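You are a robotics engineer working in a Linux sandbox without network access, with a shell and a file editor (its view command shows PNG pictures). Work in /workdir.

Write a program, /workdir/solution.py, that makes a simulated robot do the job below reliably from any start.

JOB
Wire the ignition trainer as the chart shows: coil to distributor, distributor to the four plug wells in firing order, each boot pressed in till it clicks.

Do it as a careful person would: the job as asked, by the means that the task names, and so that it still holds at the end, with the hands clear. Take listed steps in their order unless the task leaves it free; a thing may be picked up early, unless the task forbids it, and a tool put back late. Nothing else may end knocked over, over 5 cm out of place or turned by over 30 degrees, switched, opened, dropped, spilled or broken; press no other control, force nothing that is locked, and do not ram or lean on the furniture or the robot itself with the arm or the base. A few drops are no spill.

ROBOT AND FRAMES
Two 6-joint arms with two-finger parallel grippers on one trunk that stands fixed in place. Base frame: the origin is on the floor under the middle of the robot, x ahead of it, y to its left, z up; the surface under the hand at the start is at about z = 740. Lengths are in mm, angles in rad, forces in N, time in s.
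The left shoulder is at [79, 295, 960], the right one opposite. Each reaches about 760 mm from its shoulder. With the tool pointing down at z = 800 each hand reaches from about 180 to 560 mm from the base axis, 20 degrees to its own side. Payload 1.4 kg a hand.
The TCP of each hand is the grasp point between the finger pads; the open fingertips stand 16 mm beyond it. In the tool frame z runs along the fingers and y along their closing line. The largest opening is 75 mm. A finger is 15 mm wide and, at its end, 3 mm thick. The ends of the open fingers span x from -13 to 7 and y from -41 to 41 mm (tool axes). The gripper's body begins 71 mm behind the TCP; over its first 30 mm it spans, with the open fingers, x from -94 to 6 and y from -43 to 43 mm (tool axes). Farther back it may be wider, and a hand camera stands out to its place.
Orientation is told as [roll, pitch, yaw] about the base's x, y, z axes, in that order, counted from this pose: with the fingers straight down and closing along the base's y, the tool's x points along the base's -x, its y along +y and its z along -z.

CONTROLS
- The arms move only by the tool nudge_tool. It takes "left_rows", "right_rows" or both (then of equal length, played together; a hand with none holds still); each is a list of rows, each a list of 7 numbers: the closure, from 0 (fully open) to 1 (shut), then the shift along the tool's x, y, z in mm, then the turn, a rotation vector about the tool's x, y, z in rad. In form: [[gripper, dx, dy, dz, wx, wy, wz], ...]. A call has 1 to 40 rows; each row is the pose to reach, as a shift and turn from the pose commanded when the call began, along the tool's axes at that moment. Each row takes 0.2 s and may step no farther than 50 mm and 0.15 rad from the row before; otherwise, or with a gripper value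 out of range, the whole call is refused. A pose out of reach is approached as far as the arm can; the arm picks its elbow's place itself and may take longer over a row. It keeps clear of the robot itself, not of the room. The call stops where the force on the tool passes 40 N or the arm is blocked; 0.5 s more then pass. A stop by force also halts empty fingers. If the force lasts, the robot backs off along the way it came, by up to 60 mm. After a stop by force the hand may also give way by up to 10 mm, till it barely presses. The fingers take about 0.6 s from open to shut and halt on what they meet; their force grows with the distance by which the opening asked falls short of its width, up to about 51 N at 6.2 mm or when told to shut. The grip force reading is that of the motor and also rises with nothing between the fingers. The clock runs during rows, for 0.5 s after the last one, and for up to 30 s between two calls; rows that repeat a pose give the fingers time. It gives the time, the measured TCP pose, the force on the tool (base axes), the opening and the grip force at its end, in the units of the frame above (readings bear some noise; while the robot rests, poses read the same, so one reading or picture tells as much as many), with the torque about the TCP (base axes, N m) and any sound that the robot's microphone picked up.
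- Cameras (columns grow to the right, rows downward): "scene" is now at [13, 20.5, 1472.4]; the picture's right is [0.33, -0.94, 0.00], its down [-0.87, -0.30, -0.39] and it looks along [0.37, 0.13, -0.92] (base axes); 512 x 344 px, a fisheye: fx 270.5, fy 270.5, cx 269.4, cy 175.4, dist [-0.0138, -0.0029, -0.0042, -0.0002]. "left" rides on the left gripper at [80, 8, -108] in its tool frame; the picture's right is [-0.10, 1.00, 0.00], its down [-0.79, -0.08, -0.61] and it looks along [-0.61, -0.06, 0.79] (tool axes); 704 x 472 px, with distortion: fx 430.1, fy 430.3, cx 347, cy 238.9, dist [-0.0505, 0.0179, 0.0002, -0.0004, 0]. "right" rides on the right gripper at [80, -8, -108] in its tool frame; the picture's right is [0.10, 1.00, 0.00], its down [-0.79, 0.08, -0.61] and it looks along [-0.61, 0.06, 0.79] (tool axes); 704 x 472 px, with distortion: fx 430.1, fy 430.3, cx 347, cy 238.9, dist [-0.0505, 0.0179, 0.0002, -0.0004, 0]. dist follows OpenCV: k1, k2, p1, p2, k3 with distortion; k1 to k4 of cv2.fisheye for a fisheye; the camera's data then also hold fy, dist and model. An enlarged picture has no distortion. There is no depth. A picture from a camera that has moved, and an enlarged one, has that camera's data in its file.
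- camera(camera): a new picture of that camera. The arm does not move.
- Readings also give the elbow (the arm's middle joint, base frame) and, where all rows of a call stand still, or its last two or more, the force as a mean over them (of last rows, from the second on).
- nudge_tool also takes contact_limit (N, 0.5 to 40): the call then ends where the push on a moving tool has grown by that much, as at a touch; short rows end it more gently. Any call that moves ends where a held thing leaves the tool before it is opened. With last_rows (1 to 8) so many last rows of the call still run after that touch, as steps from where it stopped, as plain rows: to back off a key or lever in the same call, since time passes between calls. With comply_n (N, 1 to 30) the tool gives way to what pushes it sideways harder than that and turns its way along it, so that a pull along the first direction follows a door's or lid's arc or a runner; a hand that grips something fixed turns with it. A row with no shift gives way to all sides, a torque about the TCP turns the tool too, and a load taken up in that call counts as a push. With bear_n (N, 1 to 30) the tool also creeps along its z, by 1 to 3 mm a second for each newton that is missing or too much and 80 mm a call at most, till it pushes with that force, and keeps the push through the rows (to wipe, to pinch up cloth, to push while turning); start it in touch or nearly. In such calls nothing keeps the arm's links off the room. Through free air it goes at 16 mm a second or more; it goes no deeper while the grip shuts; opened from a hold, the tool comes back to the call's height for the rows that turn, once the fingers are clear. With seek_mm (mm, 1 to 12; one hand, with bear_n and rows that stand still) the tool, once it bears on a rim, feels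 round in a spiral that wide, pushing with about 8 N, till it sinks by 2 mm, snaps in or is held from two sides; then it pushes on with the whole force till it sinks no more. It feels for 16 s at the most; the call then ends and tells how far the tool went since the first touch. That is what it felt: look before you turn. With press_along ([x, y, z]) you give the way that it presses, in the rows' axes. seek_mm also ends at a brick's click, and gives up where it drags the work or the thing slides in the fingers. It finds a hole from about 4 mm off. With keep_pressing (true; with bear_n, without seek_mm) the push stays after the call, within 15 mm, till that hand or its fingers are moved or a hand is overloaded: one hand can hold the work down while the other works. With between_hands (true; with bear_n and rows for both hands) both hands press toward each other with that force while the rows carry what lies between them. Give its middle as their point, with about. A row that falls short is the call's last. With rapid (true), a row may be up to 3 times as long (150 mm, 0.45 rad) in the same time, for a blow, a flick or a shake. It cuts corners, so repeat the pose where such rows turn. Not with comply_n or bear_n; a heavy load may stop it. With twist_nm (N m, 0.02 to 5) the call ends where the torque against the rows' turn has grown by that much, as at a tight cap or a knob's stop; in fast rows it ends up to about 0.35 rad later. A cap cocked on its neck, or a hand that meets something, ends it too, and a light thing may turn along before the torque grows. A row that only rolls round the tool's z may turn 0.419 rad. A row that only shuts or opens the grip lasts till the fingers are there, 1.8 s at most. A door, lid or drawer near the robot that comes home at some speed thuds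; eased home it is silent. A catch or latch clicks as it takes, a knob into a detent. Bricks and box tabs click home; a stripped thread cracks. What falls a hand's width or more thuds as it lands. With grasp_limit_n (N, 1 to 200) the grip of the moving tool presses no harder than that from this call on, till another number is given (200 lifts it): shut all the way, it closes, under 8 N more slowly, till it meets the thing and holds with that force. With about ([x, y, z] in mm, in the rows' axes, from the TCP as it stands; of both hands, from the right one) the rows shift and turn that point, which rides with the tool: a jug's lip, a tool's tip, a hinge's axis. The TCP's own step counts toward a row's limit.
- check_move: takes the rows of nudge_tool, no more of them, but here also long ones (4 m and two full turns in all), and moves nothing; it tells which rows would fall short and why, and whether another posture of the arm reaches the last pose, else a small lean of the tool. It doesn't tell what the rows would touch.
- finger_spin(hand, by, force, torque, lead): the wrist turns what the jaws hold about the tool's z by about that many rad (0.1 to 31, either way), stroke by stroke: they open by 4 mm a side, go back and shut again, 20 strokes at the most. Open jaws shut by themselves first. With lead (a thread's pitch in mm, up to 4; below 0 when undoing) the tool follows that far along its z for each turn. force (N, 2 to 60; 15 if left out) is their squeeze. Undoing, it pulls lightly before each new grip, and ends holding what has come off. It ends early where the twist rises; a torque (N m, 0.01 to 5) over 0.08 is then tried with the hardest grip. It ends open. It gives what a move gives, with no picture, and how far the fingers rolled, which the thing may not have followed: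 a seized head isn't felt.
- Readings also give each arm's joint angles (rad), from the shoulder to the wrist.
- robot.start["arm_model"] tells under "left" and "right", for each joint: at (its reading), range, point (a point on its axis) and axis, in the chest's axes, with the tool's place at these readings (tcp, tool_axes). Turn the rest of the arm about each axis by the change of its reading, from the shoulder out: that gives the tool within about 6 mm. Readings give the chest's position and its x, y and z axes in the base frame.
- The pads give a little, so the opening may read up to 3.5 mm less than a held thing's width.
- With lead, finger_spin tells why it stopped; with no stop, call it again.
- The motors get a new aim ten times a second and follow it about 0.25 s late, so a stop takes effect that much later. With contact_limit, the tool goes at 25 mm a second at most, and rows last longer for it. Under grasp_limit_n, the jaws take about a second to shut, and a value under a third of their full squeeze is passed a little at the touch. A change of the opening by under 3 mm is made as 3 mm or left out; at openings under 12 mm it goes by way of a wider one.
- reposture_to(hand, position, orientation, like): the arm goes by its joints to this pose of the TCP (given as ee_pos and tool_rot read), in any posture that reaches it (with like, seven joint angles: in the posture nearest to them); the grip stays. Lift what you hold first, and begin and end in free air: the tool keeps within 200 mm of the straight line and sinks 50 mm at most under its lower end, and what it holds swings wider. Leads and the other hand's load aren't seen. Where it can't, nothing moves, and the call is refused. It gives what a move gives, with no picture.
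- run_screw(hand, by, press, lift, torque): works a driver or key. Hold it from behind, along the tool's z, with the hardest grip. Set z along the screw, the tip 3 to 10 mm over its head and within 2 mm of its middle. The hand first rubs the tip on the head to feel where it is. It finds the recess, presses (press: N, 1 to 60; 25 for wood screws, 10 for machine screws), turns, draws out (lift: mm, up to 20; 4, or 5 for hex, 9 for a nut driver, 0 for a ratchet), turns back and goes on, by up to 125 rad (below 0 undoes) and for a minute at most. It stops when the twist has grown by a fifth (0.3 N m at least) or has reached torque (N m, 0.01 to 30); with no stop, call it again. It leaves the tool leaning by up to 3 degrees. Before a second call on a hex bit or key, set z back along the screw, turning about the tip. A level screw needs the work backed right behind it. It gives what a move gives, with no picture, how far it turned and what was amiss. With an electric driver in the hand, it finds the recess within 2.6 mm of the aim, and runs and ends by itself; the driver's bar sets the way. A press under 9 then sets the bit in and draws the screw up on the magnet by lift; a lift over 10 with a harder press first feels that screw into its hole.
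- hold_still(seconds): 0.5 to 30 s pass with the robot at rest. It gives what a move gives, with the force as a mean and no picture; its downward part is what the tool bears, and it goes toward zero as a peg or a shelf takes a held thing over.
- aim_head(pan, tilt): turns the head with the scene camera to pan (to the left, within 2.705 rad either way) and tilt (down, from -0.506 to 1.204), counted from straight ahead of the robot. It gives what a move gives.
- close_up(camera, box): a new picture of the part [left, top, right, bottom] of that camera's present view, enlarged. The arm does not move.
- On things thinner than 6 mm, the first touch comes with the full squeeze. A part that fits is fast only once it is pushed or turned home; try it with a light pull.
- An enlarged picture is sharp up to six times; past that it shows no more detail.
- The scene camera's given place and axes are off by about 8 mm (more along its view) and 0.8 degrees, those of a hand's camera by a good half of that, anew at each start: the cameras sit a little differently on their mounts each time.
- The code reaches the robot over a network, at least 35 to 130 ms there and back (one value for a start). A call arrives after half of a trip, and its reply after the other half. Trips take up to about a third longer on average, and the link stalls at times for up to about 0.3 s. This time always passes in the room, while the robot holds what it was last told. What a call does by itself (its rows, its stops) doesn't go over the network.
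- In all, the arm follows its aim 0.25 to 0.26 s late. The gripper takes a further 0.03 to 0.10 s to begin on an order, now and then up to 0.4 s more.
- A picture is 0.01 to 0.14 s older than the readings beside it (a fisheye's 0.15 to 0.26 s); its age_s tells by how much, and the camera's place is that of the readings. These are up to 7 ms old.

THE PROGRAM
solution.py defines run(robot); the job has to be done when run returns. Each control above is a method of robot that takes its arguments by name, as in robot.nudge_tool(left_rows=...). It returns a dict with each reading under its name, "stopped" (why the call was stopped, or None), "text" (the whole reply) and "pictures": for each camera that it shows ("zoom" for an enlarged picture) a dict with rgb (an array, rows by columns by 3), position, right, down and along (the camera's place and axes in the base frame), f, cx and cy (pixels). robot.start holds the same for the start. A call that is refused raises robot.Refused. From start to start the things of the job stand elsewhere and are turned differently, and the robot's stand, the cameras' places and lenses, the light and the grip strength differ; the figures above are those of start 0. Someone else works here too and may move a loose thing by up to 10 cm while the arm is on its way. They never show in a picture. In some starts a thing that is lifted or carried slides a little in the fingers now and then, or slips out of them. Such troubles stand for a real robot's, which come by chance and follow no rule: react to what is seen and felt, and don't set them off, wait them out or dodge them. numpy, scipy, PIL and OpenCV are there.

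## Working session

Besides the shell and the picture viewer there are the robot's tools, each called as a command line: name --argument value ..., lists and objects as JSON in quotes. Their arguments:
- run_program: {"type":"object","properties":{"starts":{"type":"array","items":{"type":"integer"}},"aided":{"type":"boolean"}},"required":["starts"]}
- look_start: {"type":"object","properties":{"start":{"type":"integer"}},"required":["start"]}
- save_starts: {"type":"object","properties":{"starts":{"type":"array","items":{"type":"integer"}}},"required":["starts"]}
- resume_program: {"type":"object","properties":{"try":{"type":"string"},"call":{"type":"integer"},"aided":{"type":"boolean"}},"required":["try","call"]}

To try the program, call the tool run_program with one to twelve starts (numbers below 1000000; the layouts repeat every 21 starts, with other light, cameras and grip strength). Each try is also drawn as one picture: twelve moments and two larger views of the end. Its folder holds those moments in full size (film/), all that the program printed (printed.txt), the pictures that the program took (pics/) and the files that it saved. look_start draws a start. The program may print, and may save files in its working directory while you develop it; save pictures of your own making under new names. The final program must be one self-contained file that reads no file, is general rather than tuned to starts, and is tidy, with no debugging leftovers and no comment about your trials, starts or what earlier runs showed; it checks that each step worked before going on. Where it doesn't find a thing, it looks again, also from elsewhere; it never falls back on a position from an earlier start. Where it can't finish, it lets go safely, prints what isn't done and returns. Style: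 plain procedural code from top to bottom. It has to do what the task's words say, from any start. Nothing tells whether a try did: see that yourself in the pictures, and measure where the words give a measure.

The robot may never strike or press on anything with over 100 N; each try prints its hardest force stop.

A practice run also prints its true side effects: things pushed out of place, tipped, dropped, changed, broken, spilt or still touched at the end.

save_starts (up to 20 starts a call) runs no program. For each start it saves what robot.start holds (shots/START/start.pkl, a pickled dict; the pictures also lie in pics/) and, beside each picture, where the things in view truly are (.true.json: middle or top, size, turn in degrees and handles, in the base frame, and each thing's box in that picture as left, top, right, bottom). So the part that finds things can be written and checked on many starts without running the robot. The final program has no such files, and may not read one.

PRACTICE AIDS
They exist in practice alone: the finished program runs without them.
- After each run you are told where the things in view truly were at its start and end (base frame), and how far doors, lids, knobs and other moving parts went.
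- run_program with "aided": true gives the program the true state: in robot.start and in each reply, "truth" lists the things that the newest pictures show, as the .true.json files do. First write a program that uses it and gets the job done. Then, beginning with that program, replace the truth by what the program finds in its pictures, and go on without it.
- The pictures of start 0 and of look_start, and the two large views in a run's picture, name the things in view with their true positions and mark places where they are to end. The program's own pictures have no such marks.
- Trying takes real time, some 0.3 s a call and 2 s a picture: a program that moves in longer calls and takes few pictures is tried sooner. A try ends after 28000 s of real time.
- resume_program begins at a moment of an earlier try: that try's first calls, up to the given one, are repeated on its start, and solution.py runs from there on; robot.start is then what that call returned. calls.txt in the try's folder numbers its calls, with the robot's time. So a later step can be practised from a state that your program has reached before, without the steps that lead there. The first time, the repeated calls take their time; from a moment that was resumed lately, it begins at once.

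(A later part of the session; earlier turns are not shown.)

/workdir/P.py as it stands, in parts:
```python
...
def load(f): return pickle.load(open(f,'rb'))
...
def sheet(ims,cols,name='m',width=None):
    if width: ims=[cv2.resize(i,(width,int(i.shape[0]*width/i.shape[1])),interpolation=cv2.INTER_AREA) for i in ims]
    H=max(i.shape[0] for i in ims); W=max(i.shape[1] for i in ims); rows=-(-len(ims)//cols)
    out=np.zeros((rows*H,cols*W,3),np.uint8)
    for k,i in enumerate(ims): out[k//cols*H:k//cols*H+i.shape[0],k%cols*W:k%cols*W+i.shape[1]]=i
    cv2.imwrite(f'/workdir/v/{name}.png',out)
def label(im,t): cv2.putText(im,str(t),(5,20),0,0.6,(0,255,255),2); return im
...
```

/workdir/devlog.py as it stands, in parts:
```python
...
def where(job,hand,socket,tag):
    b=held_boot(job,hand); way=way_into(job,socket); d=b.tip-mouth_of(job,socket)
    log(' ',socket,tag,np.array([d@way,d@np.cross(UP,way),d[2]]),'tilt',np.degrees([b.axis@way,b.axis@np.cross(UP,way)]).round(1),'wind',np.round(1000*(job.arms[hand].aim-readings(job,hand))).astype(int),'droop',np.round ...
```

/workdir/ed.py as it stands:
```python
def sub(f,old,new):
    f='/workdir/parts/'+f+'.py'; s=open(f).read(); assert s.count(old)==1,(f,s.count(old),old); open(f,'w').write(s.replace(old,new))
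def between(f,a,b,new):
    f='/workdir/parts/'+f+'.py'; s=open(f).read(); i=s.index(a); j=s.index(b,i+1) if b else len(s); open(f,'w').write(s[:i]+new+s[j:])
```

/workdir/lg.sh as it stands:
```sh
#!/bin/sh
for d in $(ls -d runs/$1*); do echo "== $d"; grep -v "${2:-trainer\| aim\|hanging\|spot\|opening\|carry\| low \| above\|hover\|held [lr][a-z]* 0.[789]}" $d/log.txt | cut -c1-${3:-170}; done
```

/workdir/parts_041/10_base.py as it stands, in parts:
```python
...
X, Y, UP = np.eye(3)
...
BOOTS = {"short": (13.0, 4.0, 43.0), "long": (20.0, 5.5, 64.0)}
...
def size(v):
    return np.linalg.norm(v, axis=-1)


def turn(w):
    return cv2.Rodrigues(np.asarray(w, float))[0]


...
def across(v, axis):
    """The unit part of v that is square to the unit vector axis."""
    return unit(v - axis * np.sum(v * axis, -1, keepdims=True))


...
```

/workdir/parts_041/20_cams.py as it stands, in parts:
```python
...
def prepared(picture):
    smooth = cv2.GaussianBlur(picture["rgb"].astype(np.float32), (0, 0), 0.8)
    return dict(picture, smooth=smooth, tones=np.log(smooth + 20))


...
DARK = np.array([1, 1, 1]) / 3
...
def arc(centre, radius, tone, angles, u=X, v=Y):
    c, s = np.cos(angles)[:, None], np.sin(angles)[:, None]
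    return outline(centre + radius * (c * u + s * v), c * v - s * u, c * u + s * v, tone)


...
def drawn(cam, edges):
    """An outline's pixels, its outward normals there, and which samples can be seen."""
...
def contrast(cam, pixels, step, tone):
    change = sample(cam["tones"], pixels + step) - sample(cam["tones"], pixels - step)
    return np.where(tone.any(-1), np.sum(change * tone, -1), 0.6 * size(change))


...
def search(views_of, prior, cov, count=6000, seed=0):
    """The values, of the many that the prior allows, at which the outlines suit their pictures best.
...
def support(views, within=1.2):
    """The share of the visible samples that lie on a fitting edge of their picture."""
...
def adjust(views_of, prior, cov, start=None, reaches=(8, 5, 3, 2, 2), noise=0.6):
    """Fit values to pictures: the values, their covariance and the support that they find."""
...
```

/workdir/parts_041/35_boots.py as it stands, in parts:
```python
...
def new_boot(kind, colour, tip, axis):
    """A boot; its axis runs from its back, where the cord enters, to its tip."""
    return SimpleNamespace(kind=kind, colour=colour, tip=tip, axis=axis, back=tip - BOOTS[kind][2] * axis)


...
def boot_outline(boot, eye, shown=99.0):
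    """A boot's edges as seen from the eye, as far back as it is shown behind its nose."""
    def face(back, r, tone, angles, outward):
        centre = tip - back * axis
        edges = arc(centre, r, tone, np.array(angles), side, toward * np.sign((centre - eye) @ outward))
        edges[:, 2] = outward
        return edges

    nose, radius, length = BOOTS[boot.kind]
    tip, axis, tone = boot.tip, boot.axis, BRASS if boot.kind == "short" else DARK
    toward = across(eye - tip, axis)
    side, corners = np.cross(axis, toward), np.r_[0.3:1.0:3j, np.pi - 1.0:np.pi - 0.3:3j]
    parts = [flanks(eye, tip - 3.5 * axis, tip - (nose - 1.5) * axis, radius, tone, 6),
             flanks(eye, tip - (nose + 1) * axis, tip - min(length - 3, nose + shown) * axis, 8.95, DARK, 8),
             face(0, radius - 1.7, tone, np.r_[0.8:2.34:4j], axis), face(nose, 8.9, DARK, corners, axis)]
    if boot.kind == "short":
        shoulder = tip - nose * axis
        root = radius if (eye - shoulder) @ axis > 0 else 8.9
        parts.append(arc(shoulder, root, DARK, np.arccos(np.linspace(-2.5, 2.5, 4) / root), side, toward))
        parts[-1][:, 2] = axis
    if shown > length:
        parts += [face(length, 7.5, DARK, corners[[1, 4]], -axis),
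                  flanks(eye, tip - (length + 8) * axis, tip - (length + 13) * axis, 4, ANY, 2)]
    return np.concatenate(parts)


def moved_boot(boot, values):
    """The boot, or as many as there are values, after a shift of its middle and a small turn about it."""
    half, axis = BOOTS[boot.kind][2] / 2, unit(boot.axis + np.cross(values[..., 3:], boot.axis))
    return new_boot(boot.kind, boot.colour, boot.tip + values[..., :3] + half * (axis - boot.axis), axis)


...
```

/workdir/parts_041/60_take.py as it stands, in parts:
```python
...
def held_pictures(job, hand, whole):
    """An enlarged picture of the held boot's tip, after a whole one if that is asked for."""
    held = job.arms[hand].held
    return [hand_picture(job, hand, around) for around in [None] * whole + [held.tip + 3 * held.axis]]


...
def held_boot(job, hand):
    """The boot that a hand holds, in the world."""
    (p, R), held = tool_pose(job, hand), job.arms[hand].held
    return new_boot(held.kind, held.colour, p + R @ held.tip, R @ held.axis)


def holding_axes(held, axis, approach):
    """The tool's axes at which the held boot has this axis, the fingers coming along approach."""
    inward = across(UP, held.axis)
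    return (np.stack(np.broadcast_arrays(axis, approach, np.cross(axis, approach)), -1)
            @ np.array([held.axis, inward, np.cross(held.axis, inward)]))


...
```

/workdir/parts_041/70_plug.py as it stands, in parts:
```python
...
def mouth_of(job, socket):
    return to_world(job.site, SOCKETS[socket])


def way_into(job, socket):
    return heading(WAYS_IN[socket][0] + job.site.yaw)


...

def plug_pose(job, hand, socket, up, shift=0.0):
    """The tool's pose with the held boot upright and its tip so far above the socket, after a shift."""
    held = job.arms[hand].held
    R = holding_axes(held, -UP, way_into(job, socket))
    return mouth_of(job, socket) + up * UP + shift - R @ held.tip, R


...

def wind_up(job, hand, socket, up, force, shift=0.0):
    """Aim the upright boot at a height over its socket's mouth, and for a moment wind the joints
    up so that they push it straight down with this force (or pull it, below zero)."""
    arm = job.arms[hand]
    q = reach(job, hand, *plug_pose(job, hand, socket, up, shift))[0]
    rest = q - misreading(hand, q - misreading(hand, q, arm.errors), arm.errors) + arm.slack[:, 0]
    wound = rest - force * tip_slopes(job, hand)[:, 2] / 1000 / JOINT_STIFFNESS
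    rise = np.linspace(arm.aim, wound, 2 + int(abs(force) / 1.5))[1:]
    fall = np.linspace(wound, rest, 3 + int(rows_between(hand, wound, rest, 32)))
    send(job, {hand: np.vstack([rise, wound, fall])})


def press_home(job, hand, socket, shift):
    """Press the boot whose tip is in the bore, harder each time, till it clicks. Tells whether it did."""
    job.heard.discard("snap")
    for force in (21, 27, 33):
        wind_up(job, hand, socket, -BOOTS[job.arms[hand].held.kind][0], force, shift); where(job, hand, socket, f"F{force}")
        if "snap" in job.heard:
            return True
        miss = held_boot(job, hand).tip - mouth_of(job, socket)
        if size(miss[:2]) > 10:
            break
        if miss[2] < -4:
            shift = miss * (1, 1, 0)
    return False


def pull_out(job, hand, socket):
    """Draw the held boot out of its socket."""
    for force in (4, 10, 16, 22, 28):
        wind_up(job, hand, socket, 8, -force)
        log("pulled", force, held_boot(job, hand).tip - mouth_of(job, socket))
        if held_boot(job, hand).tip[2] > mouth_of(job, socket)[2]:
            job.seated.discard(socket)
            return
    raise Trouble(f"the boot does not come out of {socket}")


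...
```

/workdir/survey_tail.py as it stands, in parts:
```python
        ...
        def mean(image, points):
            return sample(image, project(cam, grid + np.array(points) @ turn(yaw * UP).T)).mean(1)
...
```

```bash
cd /workdir && cat > s45.py <<'E'
from P import *
import sys
D=load('longs.pkl')
def rim_shown(cam,boot):
    nose=BOOTS[boot.kind][0]; toward=across(cam['position']-boot.tip,boot.axis)
    edges=arc(boot.tip-nose*boot.axis,8.9,DARK,np.linspace(1.1,np.pi-1.1,30),np.cross(boot.axis,toward),toward); edges[:,2]=boot.axis
    px,n,seen=drawn(cam,edges)
    c=np.array([contrast(cam,(px+o*n)[:,None],1.5*n[:,None],edges[:,None,3]).mean() for o in (-2,-1,0,1,2)])
    return c[np.abs(c).argmax()]
def fits_of(cams,boot,narrowed,spread):
    def moved(values): return moved_boot(boot, np.r_[values[:3] @ axes, values[3:5] @ axes[1:]])
    def views_of(values):
        edges = boot_outline(moved(values), cams[0]["position"], 9)
        edges[:, 0, 1] -= (edges[:, 0, 1] - moved(values).tip[1]) * (narrowed + values[5])
        return [(cam, edges) for cam in cams]
    axes, cov, fits = np.array([boot.axis, Y, np.cross(boot.axis, Y)]), np.diag(spread) ** 2, []
    for pitch in (-spread[3], 0.0, spread[3]):
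        start = search(views_of, np.r_[0, 0, 0, pitch, 0, 0], cov * np.diag([1, 1, 1, 0.1, 1, 1]), 3000)[0]
        values = adjust(views_of, np.zeros(6), cov, start, (6, 4, 3, 2), 0.7)[0]
        b=moved(values)
        fits.append((np.degrees(np.arccos(b.axis[2])),np.mean([support(views_of(values), within) for within in (0.5, 1.0, 1.5)]), rim_shown(cams[-1],b),b.tip[2]))
    return fits
for d in D[int(sys.argv[1])::int(sys.argv[2])]:
    cams=[prepared(c) for c in d['cams']]
    ax=np.array([np.sin(np.radians(d['pitch'])),d['lean'],np.cos(np.radians(d['pitch']))]); mid=d['tip']-22*ax
    ax=np.array([np.sin(1.13),0,np.cos(1.13)])
    F=fits_of(cams,new_boot('long','red',mid+22*ax,ax),np.clip(1-d['opening']/16,0,1),np.array([6, 1.5, 7, 0.15, 0.05, 0.08]))
    print(d['run'][2]+'.'+d['run'][9:],d['socket'][-1],d['call'],round(d['pitch']),d['after'],' | '.join(f'{a:.1f} {b:.2f} {c:+.3f}' for a,b,c,_ in F))
E
python s45.py 0 2 > o1.txt & python s45.py 1 2 > o2.txt; wait; cat o1.txt o2.txt | sort -k1,1 -k3,3n
```

```text
0.1 1 152 63 [ 4.32  2.42 -2.18] 63.5 0.93 -0.086 | 63.5 0.92 -0.086 | 63.6 0.93 -0.085
0.1 1 155 64 [ 4.32  2.42 -2.18] 63.6 0.92 -0.095 | 64.1 0.89 -0.093 | 63.6 0.92 -0.095
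0.1 3 252 63 [ 8.28 -2.76 -1.38] 62.9 0.88 -0.155 | 64.8 0.86 -0.160 | 62.9 0.88 -0.155
0.1 3 255 63 [ 8.28 -2.76 -1.38] 64.9 0.89 -0.156 | 64.8 0.88 -0.145 | 62.8 0.89 -0.152
0.1 4 384 57 [  3.1   -0.24 -20.13] 57.2 0.93 -0.034 | 69.5 0.76 -0.003 | 69.4 0.76 -0.003
0.1 4 387 57 [  3.1   -0.24 -20.13] 57.5 0.92 -0.011 | 68.6 0.77 +0.005 | 68.8 0.77 +0.005
0.1 2 480 66 [  5.04  -0.64 -19.89] 65.9 0.95 -0.061 | 65.9 0.95 -0.061 | 65.9 0.95 -0.061
0.1 2 483 66 [  5.04  -0.64 -19.89] 65.9 0.95 -0.071 | 65.9 0.95 -0.071 | 65.9 0.95 -0.072
0.5 1 176 60 [  2.96  -0.82 -20.98] 61.0 0.94 -0.027 | 61.1 0.93 -0.027 | 62.0 0.93 -0.030
0.5 1 179 61 [  2.96  -0.82 -20.98] 60.8 0.93 +0.021 | 60.8 0.93 +0.021 | 65.5 0.87 -0.005
0.5 3 269 70 [  1.21  -1.13 -19.79] 62.5 0.83 +0.026 | 62.4 0.83 +0.026 | 69.3 0.83 -0.255
0.5 3 272 70 [  1.21  -1.13 -19.79] 64.7 0.84 +0.027 | 65.0 0.85 +0.026 | 69.4 0.89 -0.279
0.5 4 418 65 [  2.91  -0.47 -20.18] 64.2 0.93 -0.110 | 65.3 0.90 -0.105 | 65.3 0.90 -0.105
0.5 4 421 65 [  2.91  -0.47 -20.18] 65.3 0.91 -0.090 | 65.3 0.91 -0.089 | 65.3 0.91 -0.092
0.5 2 510 61 [  2.77  -0.86 -21.08] 61.1 0.93 +0.019 | 67.1 0.90 -0.007 | 67.1 0.90 -0.007
0.5 2 513 61 [  2.77  -0.86 -21.08] 61.0 0.93 +0.013 | 61.0 0.93 +0.013 | 66.6 0.87 +0.009
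0.6 1 173 65 [  3.48  -1.19 -19.44] 65.1 0.93 -0.154 | 65.1 0.93 -0.155 | 65.1 0.93 -0.155
0.6 1 176 65 [  3.48  -1.19 -19.44] 64.6 0.95 -0.143 | 64.6 0.95 -0.143 | 64.6 0.95 -0.141
0.6 3 276 62 [  2.79  -0.97 -20.42] 61.9 0.93 -0.084 | 61.9 0.93 -0.084 | 64.7 0.82 -0.081
0.6 3 279 62 [  2.79  -0.97 -20.42] 61.9 0.87 -0.072 | 61.9 0.87 -0.072 | 68.1 0.80 -0.013
0.6 4 368 66 [  3.7   -0.68 -19.84] 65.5 0.94 -0.205 | 65.6 0.94 -0.205 | 65.7 0.94 -0.205
0.6 4 371 65 [  3.7   -0.68 -19.84] 65.3 0.91 -0.252 | 65.4 0.92 -0.253 | 65.4 0.91 -0.253
0.6 2 466 61 [  2.64   0.28 -20.62] 61.3 0.94 -0.067 | 61.3 0.94 -0.066 | 65.4 0.88 -0.068
0.6 2 469 61 [  2.64   0.28 -20.62] 61.1 0.94 -0.039 | 61.1 0.94 -0.039 | 66.4 0.82 +0.010
0.8 1 177 61 [  3.38   0.93 -20.31] 60.8 0.94 +0.016 | 60.8 0.94 +0.016 | 65.0 0.88 +0.015
0.8 1 180 61 [  3.38   0.93 -20.31] 61.1 0.95 +0.042 | 61.0 0.96 +0.042 | 65.6 0.87 +0.029
0.8 3 269 65 [  0.7   -0.42 -21.2 ] 64.6 0.69 +0.036 | 66.5 0.77 -0.242 | 68.1 0.82 +0.141
0.8 3 272 66 [  0.7   -0.42 -21.2 ] 63.9 0.92 -0.161 | 66.3 0.86 -0.273 | 66.4 0.86 -0.274
0.8 4 374 64 [  3.65   0.02 -15.58] 64.0 0.91 -0.166 | 64.0 0.91 -0.165 | 64.0 0.91 -0.166
0.8 4 377 64 [  3.65   0.02 -15.58] 64.0 0.89 -0.196 | 64.5 0.89 -0.176 | 64.4 0.89 -0.181
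0.8 2 485 62 [  1.77  -1.17 -20.08] 61.9 0.97 +0.013 | 65.5 0.92 +0.010 | 65.5 0.92 +0.011
0.8 2 488 62 [  1.77  -1.17 -20.08] 61.7 0.90 +0.037 | 65.9 0.87 +0.009 | 65.9 0.88 +0.009
1.12 1 186 61 [  2.66  -0.66 -20.23] 61.1 0.94 -0.072 | 62.3 0.91 -0.072 | 62.2 0.90 -0.072
1.12 1 189 61 [  2.66  -0.66 -20.23] 61.2 0.94 -0.015 | 62.6 0.90 -0.015 | 62.5 0.90 -0.015
1.12 3 275 61 [  3.2    0.33 -13.78] 61.1 0.90 +0.029 | 65.4 0.90 -0.259 | 65.5 0.91 -0.256
1.12 3 278 61 [  3.2    0.33 -13.78] 61.2 0.90 +0.022 | 65.4 0.91 -0.239 | 65.4 0.91 -0.242
1.12 4 396 60 [  6.04   0.48 -13.39] 60.1 0.90 +0.025 | 66.8 0.87 -0.283 | 66.7 0.87 -0.282
1.12 4 399 60 [  6.04   0.48 -13.39] 60.1 0.90 +0.038 | 67.8 0.88 +0.127 | 67.8 0.88 +0.129
1.12 2 686 61 [  3.53  -0.19 -19.78] 60.9 0.94 -0.061 | 62.9 0.92 -0.048 | 62.9 0.92 -0.048
1.12 2 689 61 [  3.53  -0.19 -19.78] 60.7 0.95 -0.040 | 62.8 0.93 -0.030 | 62.8 0.93 -0.030
1.17 1 162 61 [  2.65   0.17 -20.79] 61.5 0.96 +0.017 | 64.7 0.92 +0.019 | 64.7 0.91 +0.019
1.17 1 165 62 [  2.65   0.17 -20.79] 61.7 0.96 +0.054 | 64.9 0.92 +0.028 | 64.9 0.92 +0.028
1.17 3 281 60 [  2.49  -0.4  -19.34] 59.8 0.90 +0.023 | 66.3 0.89 -0.267 | 66.3 0.89 -0.267
1.17 3 284 66 [  2.49  -0.4  -19.34] 61.9 0.84 +0.026 | 61.9 0.84 +0.026 | 66.4 0.85 -0.270
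1.17 4 377 60 [  3.49  -0.7  -20.5 ] 60.0 0.95 -0.032 | 64.4 0.89 -0.007 | 64.4 0.89 -0.006
1.17 4 380 60 [  3.49  -0.7  -20.5 ] 60.0 0.94 -0.034 | 65.2 0.92 -0.004 | 65.2 0.92 -0.004
1.17 2 472 61 [  4.11   1.57 -20.05] 60.7 0.93 +0.041 | 65.0 0.90 +0.005 | 65.0 0.90 +0.005
1.17 2 475 61 [  4.11   1.57 -20.05] 60.9 0.96 +0.038 | 64.9 0.93 +0.008 | 64.9 0.93 +0.008
1.19 1 182 64 [  3.16  -0.95 -15.57] 64.1 0.94 -0.203 | 64.0 0.94 -0.202 | 64.1 0.94 -0.203
1.19 1 185 65 [  3.16  -0.95 -15.57] 64.8 0.85 -0.200 | 64.8 0.85 -0.200 | 64.8 0.85 -0.200
1.19 3 291 66 [  1.57  -0.12 -19.61] 66.4 0.90 -0.220 | 66.4 0.90 -0.219 | 66.4 0.90 -0.220
1.19 3 294 66 [  1.57  -0.12 -19.61] 66.0 0.90 -0.195 | 66.0 0.90 -0.194 | 66.0 0.90 -0.196
1.19 4 403 63 [  4.32  -0.39 -13.8 ] 62.6 0.92 +0.031 | 62.7 0.93 +0.031 | 67.1 0.91 -0.262
1.19 4 406 63 [  4.32  -0.39 -13.8 ] 62.8 0.92 +0.029 | 62.8 0.92 +0.029 | 67.1 0.91 -0.252
1.19 2 604 60 [  2.81   0.45 -19.44] 60.5 0.93 -0.172 | 60.5 0.93 -0.172 | 64.5 0.84 -0.153
1.19 2 607 60 [  2.81   0.45 -19.44] 60.0 0.90 -0.159 | 60.0 0.90 -0.159 | 64.8 0.80 -0.084
1.2 1 150 59 [  4.44  -1.63 -20.72] 58.5 0.92 -0.022 | 63.1 0.81 -0.025 | 63.1 0.81 -0.024
1.2 1 153 58 [  4.44  -1.63 -20.72] 58.4 0.91 -0.037 | 68.4 0.78 +0.006 | 68.5 0.78 +0.006
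1.4 1 155 61 [  2.93  -0.05 -20.9 ] 61.3 0.94 +0.008 | 63.2 0.93 -0.009 | 63.2 0.93 -0.010
1.4 1 158 62 [  2.93  -0.05 -20.9 ] 61.9 0.96 -0.007 | 64.8 0.92 +0.007 | 64.7 0.92 +0.007
1.4 3 271 66 [  1.    -0.13 -20.6 ] 66.3 0.89 -0.191 | 66.3 0.89 -0.199 | 66.3 0.89 -0.197
1.4 3 274 66 [  1.    -0.13 -20.6 ] 66.1 0.90 -0.239 | 66.0 0.89 -0.238 | 66.2 0.90 -0.210
1.4 4 373 65 [  2.63  -0.66 -21.38] 65.4 0.88 -0.137 | 65.4 0.88 -0.136 | 64.9 0.88 -0.133
1.4 4 376 63 [  2.63  -0.66 -21.38] 62.6 0.95 -0.109 | 64.8 0.93 -0.134 | 64.8 0.93 -0.136
1.4 2 458 56 [  1.65  -0.31 -21.05] 56.3 0.95 +0.017 | 65.8 0.79 -0.004 | 65.9 0.80 -0.004
1.4 2 461 56 [  1.65  -0.31 -21.05] 56.3 0.94 +0.047 | 70.2 0.78 +0.010 | 70.2 0.79 +0.010
1.7 1 193 62 [  2.14  -1.66 -19.85] 61.8 0.92 +0.030 | 65.3 0.90 -0.162 | 65.3 0.89 -0.163
1.7 1 196 65 [  2.14  -1.66 -19.85] 65.3 0.87 -0.144 | 65.3 0.87 -0.144 | 65.3 0.87 -0.144
2.12 4 537 59  59.4 0.81 +0.039 | 66.6 0.81 -0.301 | 66.6 0.81 -0.302
2.12 4 540 60  60.1 0.89 +0.036 | 67.1 0.86 -0.253 | 67.1 0.86 -0.255
2.12 4 593 60  60.2 0.88 +0.035 | 66.6 0.87 -0.291 | 66.7 0.87 -0.296
2.12 4 689 62  62.2 0.92 -0.222 | 62.2 0.92 -0.220 | 65.0 0.89 -0.242
2.12 4 784 63  62.8 0.93 -0.090 | 63.3 0.90 -0.087 | 63.4 0.90 -0.089
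```

```bash
cd /workdir && cat ed.py && python - <<'E'
from ed import *
sub('35_boots','''    side, corners = np.cross(axis, toward), np.r_[0.3:1.0:3j, np.pi - 1.0:np.pi - 0.3:3j]
''','''    side, corners = np.cross(axis, toward), np.linspace(0.3, np.arccos((radius + 0.7) / 8.9), 3)
    corners = np.r_[corners, np.pi - corners]
''')
sub('35_boots','''    if boot.kind == "short":
        shoulder = tip - nose * axis
        root = radius if (eye - shoulder) @ axis > 0 else 8.9
        parts.append(arc(shoulder, root, DARK, np.arccos(np.linspace(-2.5, 2.5, 4) / root), side, toward))
        parts[-1][:, 2] = axis
''','''    if boot.kind == "short" or shown < length:
        # Only the edge at the nose's root tells a boot that leans toward the eye from one that leans away.
        shoulder, span = tip - nose * axis, np.linspace(1.5 - radius, radius - 1.5, int(radius) + (boot.kind == "long"))
        root = radius if (eye - shoulder) @ axis > 0 else 8.9
        parts.append(arc(shoulder, root, DARK if boot.kind == "short" else -DARK, np.arccos(span / root), side, toward))
        parts[-1][:, 2] = axis
''')
E
python s45.py 0 2 > o1.txt & python s45.py 1 2 > o2.txt; wait; cat o1.txt o2.txt | sort -k1,1 -k3,3n | sed 's/\[.*\]//'
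```

```text
def sub(f,old,new):
    f='/workdir/parts/'+f+'.py'; s=open(f).read(); assert s.count(old)==1,(f,s.count(old),old); open(f,'w').write(s.replace(old,new))
def between(f,a,b,new):
    f='/workdir/parts/'+f+'.py'; s=open(f).read(); i=s.index(a); j=s.index(b,i+1) if b else len(s); open(f,'w').write(s[:i]+new+s[j:])
0.1 1 152 63  63.9 0.83 -0.085 | 63.9 0.83 -0.085 | 63.9 0.83 -0.085
0.1 1 155 64  64.0 0.84 -0.092 | 64.0 0.84 -0.091 | 64.0 0.84 -0.092
0.1 3 252 63  64.5 0.81 -0.148 | 64.5 0.81 -0.146 | 64.5 0.74 -0.149
0.1 3 255 63  64.5 0.84 -0.151 | 64.5 0.84 -0.149 | 64.5 0.84 -0.151
0.1 4 384 57  57.5 0.78 -0.036 | 70.7 0.67 +0.003 | 70.7 0.67 +0.003
0.1 4 387 57  57.9 0.78 -0.011 | 67.8 0.68 +0.005 | 67.3 0.68 +0.004
0.1 2 480 66  65.8 0.85 -0.061 | 65.8 0.85 -0.061 | 65.8 0.85 -0.061
0.1 2 483 66  65.7 0.87 -0.073 | 65.8 0.87 -0.072 | 65.8 0.87 -0.072
0.5 1 176 60  61.1 0.80 -0.028 | 61.1 0.80 -0.028 | 61.8 0.80 -0.029
0.5 1 179 61  61.1 0.80 +0.017 | 61.1 0.80 +0.017 | 64.7 0.76 -0.005
0.5 3 269 70  69.9 0.83 -0.210 | 70.0 0.84 -0.210 | 70.0 0.84 -0.210
0.5 3 272 70  64.1 0.78 +0.027 | 70.0 0.88 -0.226 | 70.0 0.87 +0.226
0.5 4 418 65  64.7 0.86 -0.113 | 64.7 0.86 -0.113 | 65.1 0.86 -0.116
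0.5 4 421 65  64.9 0.85 -0.096 | 64.8 0.85 -0.096 | 65.2 0.86 -0.096
0.5 2 510 61  61.4 0.79 +0.019 | 66.4 0.76 -0.007 | 66.4 0.76 -0.007
0.5 2 513 61  61.5 0.79 -0.013 | 63.2 0.70 +0.013 | 66.7 0.76 +0.007
0.6 1 173 65  67.6 0.86 -0.160 | 67.6 0.86 -0.160 | 67.6 0.86 -0.161
0.6 1 176 65  67.3 0.89 -0.183 | 67.3 0.89 -0.183 | 67.3 0.89 -0.183
0.6 3 276 62  61.4 0.83 -0.084 | 61.3 0.83 -0.084 | 66.2 0.74 -0.029
0.6 3 279 62  61.6 0.80 -0.073 | 61.7 0.80 -0.073 | 68.9 0.72 -0.015
0.6 4 368 66  67.3 0.90 -0.199 | 67.3 0.90 -0.200 | 67.3 0.90 -0.199
0.6 4 371 65  67.3 0.89 -0.243 | 67.3 0.89 -0.242 | 67.3 0.89 -0.242
0.6 2 466 61  61.2 0.86 -0.067 | 61.2 0.85 -0.067 | 67.9 0.76 +0.020
0.6 2 469 61  61.7 0.82 -0.040 | 61.7 0.82 -0.040 | 67.6 0.75 -0.012
0.8 1 177 61  61.1 0.81 +0.012 | 61.1 0.81 +0.012 | 65.2 0.75 +0.015
0.8 1 180 61  61.1 0.80 +0.042 | 61.1 0.80 +0.042 | 65.1 0.76 +0.042
0.8 3 269 65  66.5 0.83 -0.235 | 66.5 0.81 -0.237 | 66.5 0.83 -0.238
0.8 3 272 66  66.5 0.86 -0.263 | 66.5 0.86 -0.262 | 66.5 0.86 -0.263
0.8 4 374 64  66.1 0.88 -0.167 | 66.1 0.88 -0.168 | 66.1 0.88 -0.167
0.8 4 377 64  66.0 0.84 -0.192 | 66.0 0.85 -0.192 | 66.0 0.84 -0.192
0.8 2 485 62  61.9 0.82 +0.014 | 65.2 0.80 +0.011 | 65.5 0.80 +0.010
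0.8 2 488 62  61.8 0.76 +0.037 | 65.8 0.75 +0.008 | 65.8 0.75 +0.008
1.12 1 186 61  61.0 0.83 -0.072 | 61.0 0.83 -0.072 | 61.0 0.83 -0.073
1.12 1 189 61  60.9 0.81 -0.015 | 60.9 0.81 -0.015 | 60.9 0.81 -0.015
1.12 3 275 61  65.1 0.91 -0.278 | 65.1 0.91 -0.278 | 65.1 0.91 -0.278
1.12 3 278 61  65.1 0.90 -0.254 | 65.1 0.90 -0.254 | 65.1 0.90 -0.254
1.12 4 396 60  67.3 0.89 -0.249 | 67.3 0.89 -0.250 | 67.3 0.89 -0.251
1.12 4 399 60  67.2 0.90 -0.258 | 67.2 0.90 -0.258 | 67.2 0.90 -0.258
1.12 2 686 61  61.1 0.80 -0.061 | 61.1 0.80 -0.061 | 61.1 0.80 -0.061
1.12 2 689 61  60.8 0.81 -0.040 | 60.8 0.81 -0.040 | 60.8 0.81 -0.040
1.17 1 162 61  61.8 0.81 +0.017 | 64.2 0.80 +0.016 | 64.3 0.80 +0.016
1.17 1 165 62  61.9 0.81 +0.052 | 64.5 0.80 +0.043 | 64.4 0.80 +0.045
1.17 3 281 60  66.5 0.89 +0.256 | 66.5 0.89 +0.256 | 66.5 0.89 +0.256
1.17 3 284 66  66.4 0.83 -0.267 | 66.4 0.83 -0.267 | 66.4 0.83 -0.268
1.17 4 377 60  60.4 0.80 -0.032 | 60.4 0.80 -0.032 | 64.8 0.79 +0.004
1.17 4 380 60  60.5 0.80 -0.034 | 64.7 0.80 -0.004 | 64.7 0.80 -0.004
1.17 2 472 61  61.2 0.78 +0.040 | 64.5 0.77 +0.007 | 64.5 0.77 +0.008
1.17 2 475 61  61.3 0.81 +0.038 | 64.5 0.81 +0.015 | 64.4 0.81 +0.015
1.19 1 182 64  64.5 0.92 -0.204 | 64.5 0.92 -0.204 | 64.5 0.92 -0.203
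1.19 1 185 65  64.4 0.87 -0.200 | 64.4 0.87 -0.200 | 64.4 0.87 -0.200
1.19 3 291 66  65.9 0.90 -0.227 | 65.9 0.91 -0.227 | 65.9 0.90 -0.228
1.19 3 294 66  65.8 0.92 -0.207 | 65.8 0.92 -0.207 | 65.8 0.92 -0.207
1.19 4 403 63  67.1 0.95 -0.260 | 67.1 0.95 -0.260 | 67.1 0.95 -0.260
1.19 4 406 63  67.0 0.94 -0.239 | 67.0 0.94 -0.239 | 67.0 0.94 -0.239
1.19 2 604 60  60.4 0.88 -0.173 | 60.4 0.88 -0.173 | 60.4 0.89 -0.173
1.19 2 607 60  59.9 0.85 -0.158 | 59.9 0.85 -0.158 | 71.1 0.65 -0.084
1.2 1 150 59  58.2 0.81 -0.022 | 58.2 0.81 -0.022 | 66.6 0.73 -0.003
1.2 1 153 58  58.5 0.80 -0.037 | 58.5 0.80 -0.037 | 68.7 0.69 +0.006
1.4 1 155 61  61.5 0.82 -0.008 | 61.5 0.82 -0.008 | 61.3 0.82 -0.008
1.4 1 158 62  62.1 0.83 -0.008 | 63.5 0.82 +0.008 | 63.5 0.82 +0.008
1.4 3 271 66  65.9 0.89 -0.246 | 65.9 0.89 -0.248 | 65.8 0.89 -0.246
1.4 3 274 66  65.8 0.89 -0.271 | 65.8 0.89 -0.271 | 65.8 0.89 -0.271
1.4 4 373 65  65.0 0.86 -0.137 | 65.0 0.86 -0.134 | 65.0 0.85 -0.139
1.4 4 376 63  63.6 0.88 -0.139 | 63.6 0.88 -0.139 | 63.6 0.88 -0.139
1.4 2 458 56  56.8 0.81 +0.016 | 67.9 0.70 -0.009 | 67.9 0.71 -0.008
1.4 2 461 56  56.8 0.78 +0.047 | 69.5 0.68 +0.010 | 69.6 0.68 +0.010
1.7 1 193 62  65.6 0.86 -0.153 | 65.6 0.86 -0.153 | 65.6 0.86 -0.153
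1.7 1 196 65  65.6 0.85 -0.136 | 65.6 0.85 -0.136 | 65.6 0.85 -0.136
2.12 4 537 59  67.2 0.82 -0.292 | 67.2 0.83 -0.291 | 67.2 0.82 -0.292
2.12 4 540 60  67.1 0.88 -0.265 | 67.1 0.88 -0.265 | 67.1 0.88 -0.265
2.12 4 593 60  67.0 0.90 -0.279 | 66.9 0.89 -0.279 | 66.9 0.89 -0.279
2.12 4 689 62  64.8 0.91 -0.247 | 64.8 0.91 -0.247 | 64.8 0.91 -0.247
2.12 4 784 63  62.8 0.83 -0.090 | 62.7 0.83 -0.090 | 62.7 0.83 -0.090
```

```bash
cd /workdir && python - <<'E'
from ed import *
sub('60_take','''for around in [None] * whole + [held.tip + 3 * held.axis]]''','''for around in [None] * whole + [held.tip + (16 - BOOTS[held.kind][0]) * held.axis]]''')
sub('70_plug','''def plug_pose(job, hand, socket, up, shift=0.0):
    """The tool's pose with the held boot upright and its tip so far above the socket, after a shift."""
    held = job.arms[hand].held
    R = holding_axes(held, -UP, way_into(job, socket))
''','''def plug_pose(job, hand, socket, up, shift=0.0, lean=0.0):
    """The tool's pose with the held boot upright and its tip so far above the socket, after a shift.

    With a lean, the boot's back is tipped toward the hand."""
    held, way = job.arms[hand].held, way_into(job, socket)
    R = turn(lean * np.cross(way, UP)) @ holding_axes(held, -UP, way)
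''')
sub('70_plug','''def wind_up(job, hand, socket, up, force, shift=0.0):''','''def wind_up(job, hand, socket, up, force, shift=0.0, lean=0.0):''')
sub('70_plug','''plug_pose(job, hand, socket, up, shift))[0]''','''plug_pose(job, hand, socket, up, shift, lean))[0]''')
between('70_plug','def press_home','def pull_out','''def press_home(job, hand, socket, shift):
    """Press the boot whose tip is in the bore till it clicks: harder, and then tipped a little, if it sticks."""
    job.heard.discard("snap")
    for force, lean in ((20, 0), (26, 0), (26, 0.07), (26, -0.07)):
        wind_up(job, hand, socket, -BOOTS[job.arms[hand].held.kind][0], force, shift, lean); where(job, hand, socket, f"F{force}")
        if "snap" in job.heard:
            return True
        miss = held_boot(job, hand).tip - mouth_of(job, socket)
        if size(miss[:2]) > 10 or force > 20 and miss[2] > -4:
            break
        if miss[2] < -4:
            shift = miss * (1, 1, 0)
    return False


''')
E
python - <<'E'
import os; os.chdir('/workdir')
from P import *
w=np.array([1.,0,0]); print(turn(0.07*np.cross(w,UP))@-UP)
E
cat s36.py; ./lg.sh 041_start2 | sed -n '/begin3202/,$p' | grep -v "option" | cut -c1-150 | head -60
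```

```text
[ 0.07  0.   -1.  ]
from P import *
import time,sys
COL={'coil lead':(255,255,0),'lead 1':(0,255,0),'lead 2':(0,255,255),'lead 3':(255,0,255),'lead 4':(255,255,255)}
def show(view,boots,lying,t):
    im=view['rgb'][...,::-1].copy()
    for lead,w in lying.items():
        for p in project(view,w.places): cv2.circle(im,tuple(int(round(v)) for v in p),2,COL[lead],-1)
        if w.under is not None: cv2.circle(im,tuple(int(round(v)) for v in project(view,w.under)),12,COL[lead],2)
    for b in boots:
        l=max(b.odds,key=b.odds.get); cv2.putText(im,f'{b.odds[l]:.1f}',tuple(int(v) for v in project(view,b.tip)+(-10,-10)),0,0.5,COL[l],2)
    return label(im[80:,50:1070].copy(),t)
if __name__=='__main__':
    F=load('flats.pkl'); ims=[]
    for s in map(int,sys.argv[1:]):
        values,view,boots=F[s]; site=site_at(values); t=time.time()
        lying=sort_out(site,view,boots,list(LEADS)); ims.append(show(view,boots,lying,f'{s} {time.time()-t:.1f}s'))
    sheet(ims,2,width=900)
 202 CHECKPOINT begin3202 
 209 survey ['l0.9:21.0', 'l0.9:31.0', 'l1.0:40.9', 's0.9:30.6', 's0.9:21.0', 's0.9:40.5'] ['lead 3', 'lead 4'] [k59]
 212 lying left 0.96 [-2.63  0.6  -1.54] [-0.03  1.    0.03] [-0.02  1.   -0.  ] [k60]
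 215 at grip [ 0.17  0.47 -6.85] [0. 0. 0.] 
 217 STEP lead 3 ['left'] 402.4 
 218 hoist 0.75 [ 336.3   158.31 1287.48] [0.27 0.96 0.  ] [ 0.95  0.16 -0.27] 0.4 
 221 grip left 14.38 -0.83 
 229 TROUBLE no boot hangs where the free end of lead 3 should [k65]
 229 STEP lead 3 ['left'] 435.5 
 230 lay 0.29 [-105.  240.  754.] [ 0. -1. -0.] [-0.  1. -0.] [-0.    0.47 -0.88] 
 230 hoist 1.55 [ 400.54 -104.91 1252.07] [0.45 0.89 0.  ] [0.99 0.14 0.09] 0.21 
 236 STEP lead 3 [] 466.5 
 236 CHECKPOINT begin3236 
 242 survey ['l0.9:30.8', 'l0.9:20.3', 'l0.5:20.2', 's0.8:40.3', 'l0.4:30.0', 'l0.4:30.0', 'l0.8:40.3', 's0.9:30.8', 'l0.4:40.1', 'l0.4:30.0', 'l0.4:3
 249 TROUBLE no end of lead 4 was found within reach [k68]
 249 STEP lead 3 [] 481.6 
 249 CHECKPOINT begin3249 
 254 survey ['l1.0:30.8', 'l0.4:30.0', 's0.8:40.3', 'l0.9:20.3', 'l0.4:40.1', 'l0.4:30.0', 's0.9:30.8', 'l0.8:40.3', 'l0.3:30.0', 'l0.4:20.1', 'l0.3:3
 257 lying left 0.94 [-3.2   0.43 -5.46] [-0.17  0.98 -0.04] [-0.19  0.98 -0.  ] [k70]
 259 at grip [ 0.57 -1.75 -2.05] [ 0.  0. -0.] 
 261 STEP lead 3 ['left'] 504.7 
 261 lay 3.36 [-105.  270.  754.] [ 0. -1. -0.] [-0.  1. -0.] [-0.  0. -1.] 
 261 hoist 2.87 [ 397.97 -183.68 1350.41] [0.45 0.89 0.  ] [ 0.9  -0.27  0.33] -0.01 
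 262 TROUBLE a pose is out of the left arm's reach [k71]
 262 STEP lead 3 ['left'] 504.7 
 262 lay 3.36 [-105.  270.  754.] [ 0. -1. -0.] [-0.  1. -0.] [-0.  0. -1.] 
 262 hoist 2.87 [ 397.97 -183.68 1350.41] [0.45 0.89 0.  ] [ 0.9  -0.27  0.33] -0.01 
 263 TROUBLE a pose is out of the left arm's reach [k72]
 263 STEP lead 3 ['left'] 504.7 
 263 lay 3.36 [-105.  270.  754.] [ 0. -1. -0.] [-0.  1. -0.] [-0.  0. -1.] 
 263 hoist 2.87 [ 397.97 -183.68 1350.41] [0.45 0.89 0.  ] [ 0.9  -0.27  0.33] -0.01 
 264 TROUBLE a pose is out of the left arm's reach [k73]
 271 END 520.9 {'snap'} [k74]
```

```bash
cd /workdir && ./lg.sh 041_start7 | sed -n '/begin3242/,$p' | grep -v "option" | cut -c1-130 | head -24; cat kf.py; python - <<'E'
from P import *
ims=[]
for run,k in (('041_start2',59),('041_start2',67),('041_start7',64),('041_start7',72)):
    try:
        v=load(f'runs/{run}/k{k}.pkl'); ims.append(label(v['rgb'][60:,50:1070,::-1].copy(),(run,k)))
    except Exception as e: print(e)
sheet(ims,2,width=900)
E
```

```text
 242 CHECKPOINT begin3242 
 249 survey ['l0.9:31.0', 'l0.7:21.0', 'l0.9:41.0', 's0.9:41.0', 's0.9:31.0', 's0.8:21.0'] ['lead 4'] [k64]
 252 lying left 0.87 [-3.03  1.16 -2.89] [0.08 1.   0.03] [0.09 1.   0.  ] [k65]
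 254 at grip [ 0.55  0.6  -6.75] [0. 0. 0.] 
 256 STEP lead 3 ['left'] 472.4 
 257 hoist 0.75 [ 366.03  158.66 1287.32] [0.27 0.96 0.  ] [ 0.95  0.16 -0.27] 0.39 
 260 grip left 13.4 0.1 
 266 STEP lead 3 ['left'] 500.7 
 268 hoist 0.75 [ 368.49  158.66 1287.42] [0.27 0.96 0.  ] [ 0.95  0.16 -0.26] 0.39 
 271 grip left 12.91 0.3 
 279 TROUBLE no boot hangs where the free end of lead 3 should [k74]
 279 STEP lead 3 ['left'] 536.5 
 280 lay 1.5 [-180.  270.  754.] [ 0.12 -0.99 -0.  ] [-0.12  0.99 -0.  ] [-0.06  0.47 -0.88] 
 280 hoist 2.93 [ 453.01 -117.92 1252.84] [0.45 0.89 0.  ] [0.99 0.14 0.09] -0.02 
 281 TROUBLE a pose is out of the left arm's reach [k75]
 281 STEP lead 3 ['left'] 545.0 
 281 lay 1.5 [-180.  270.  754.] [ 0.12 -0.99 -0.  ] [-0.12  0.99 -0.  ] [-0.06  0.47 -0.88] 
 281 hoist 2.93 [ 453.01 -117.92 1252.84] [0.45 0.89 0.  ] [0.99 0.14 0.09] -0.02 
 282 TROUBLE a pose is out of the left arm's reach [k76]
 282 STEP lead 3 ['left'] 545.0 
 282 lay 1.5 [-180.  270.  754.] [ 0.12 -0.99 -0.  ] [-0.12  0.99 -0.  ] [-0.06  0.47 -0.88] 
 282 hoist 2.93 [ 453.01 -117.92 1252.84] [0.45 0.89 0.  ] [0.99 0.14 0.09] -0.02 
 283 TROUBLE a pose is out of the left arm's reach [k77]
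 285   ! nudge_tool None ["left hand out of reach, approached as far as the arm can: row 8 (row 8: the arm would meet the robot's 
from P import *
import sys
run=glob.glob(f'/workdir/runs/{sys.argv[1]}*')[0]; ims=[]
for k in sys.argv[2:]:
    ims.append(label(load(f'{run}/k{k}.pkl')['rgb'][...,::-1].copy(),k))
sheet(ims,1)
list indices must be integers or slices, not str
list indices must be integers or slices, not str
```

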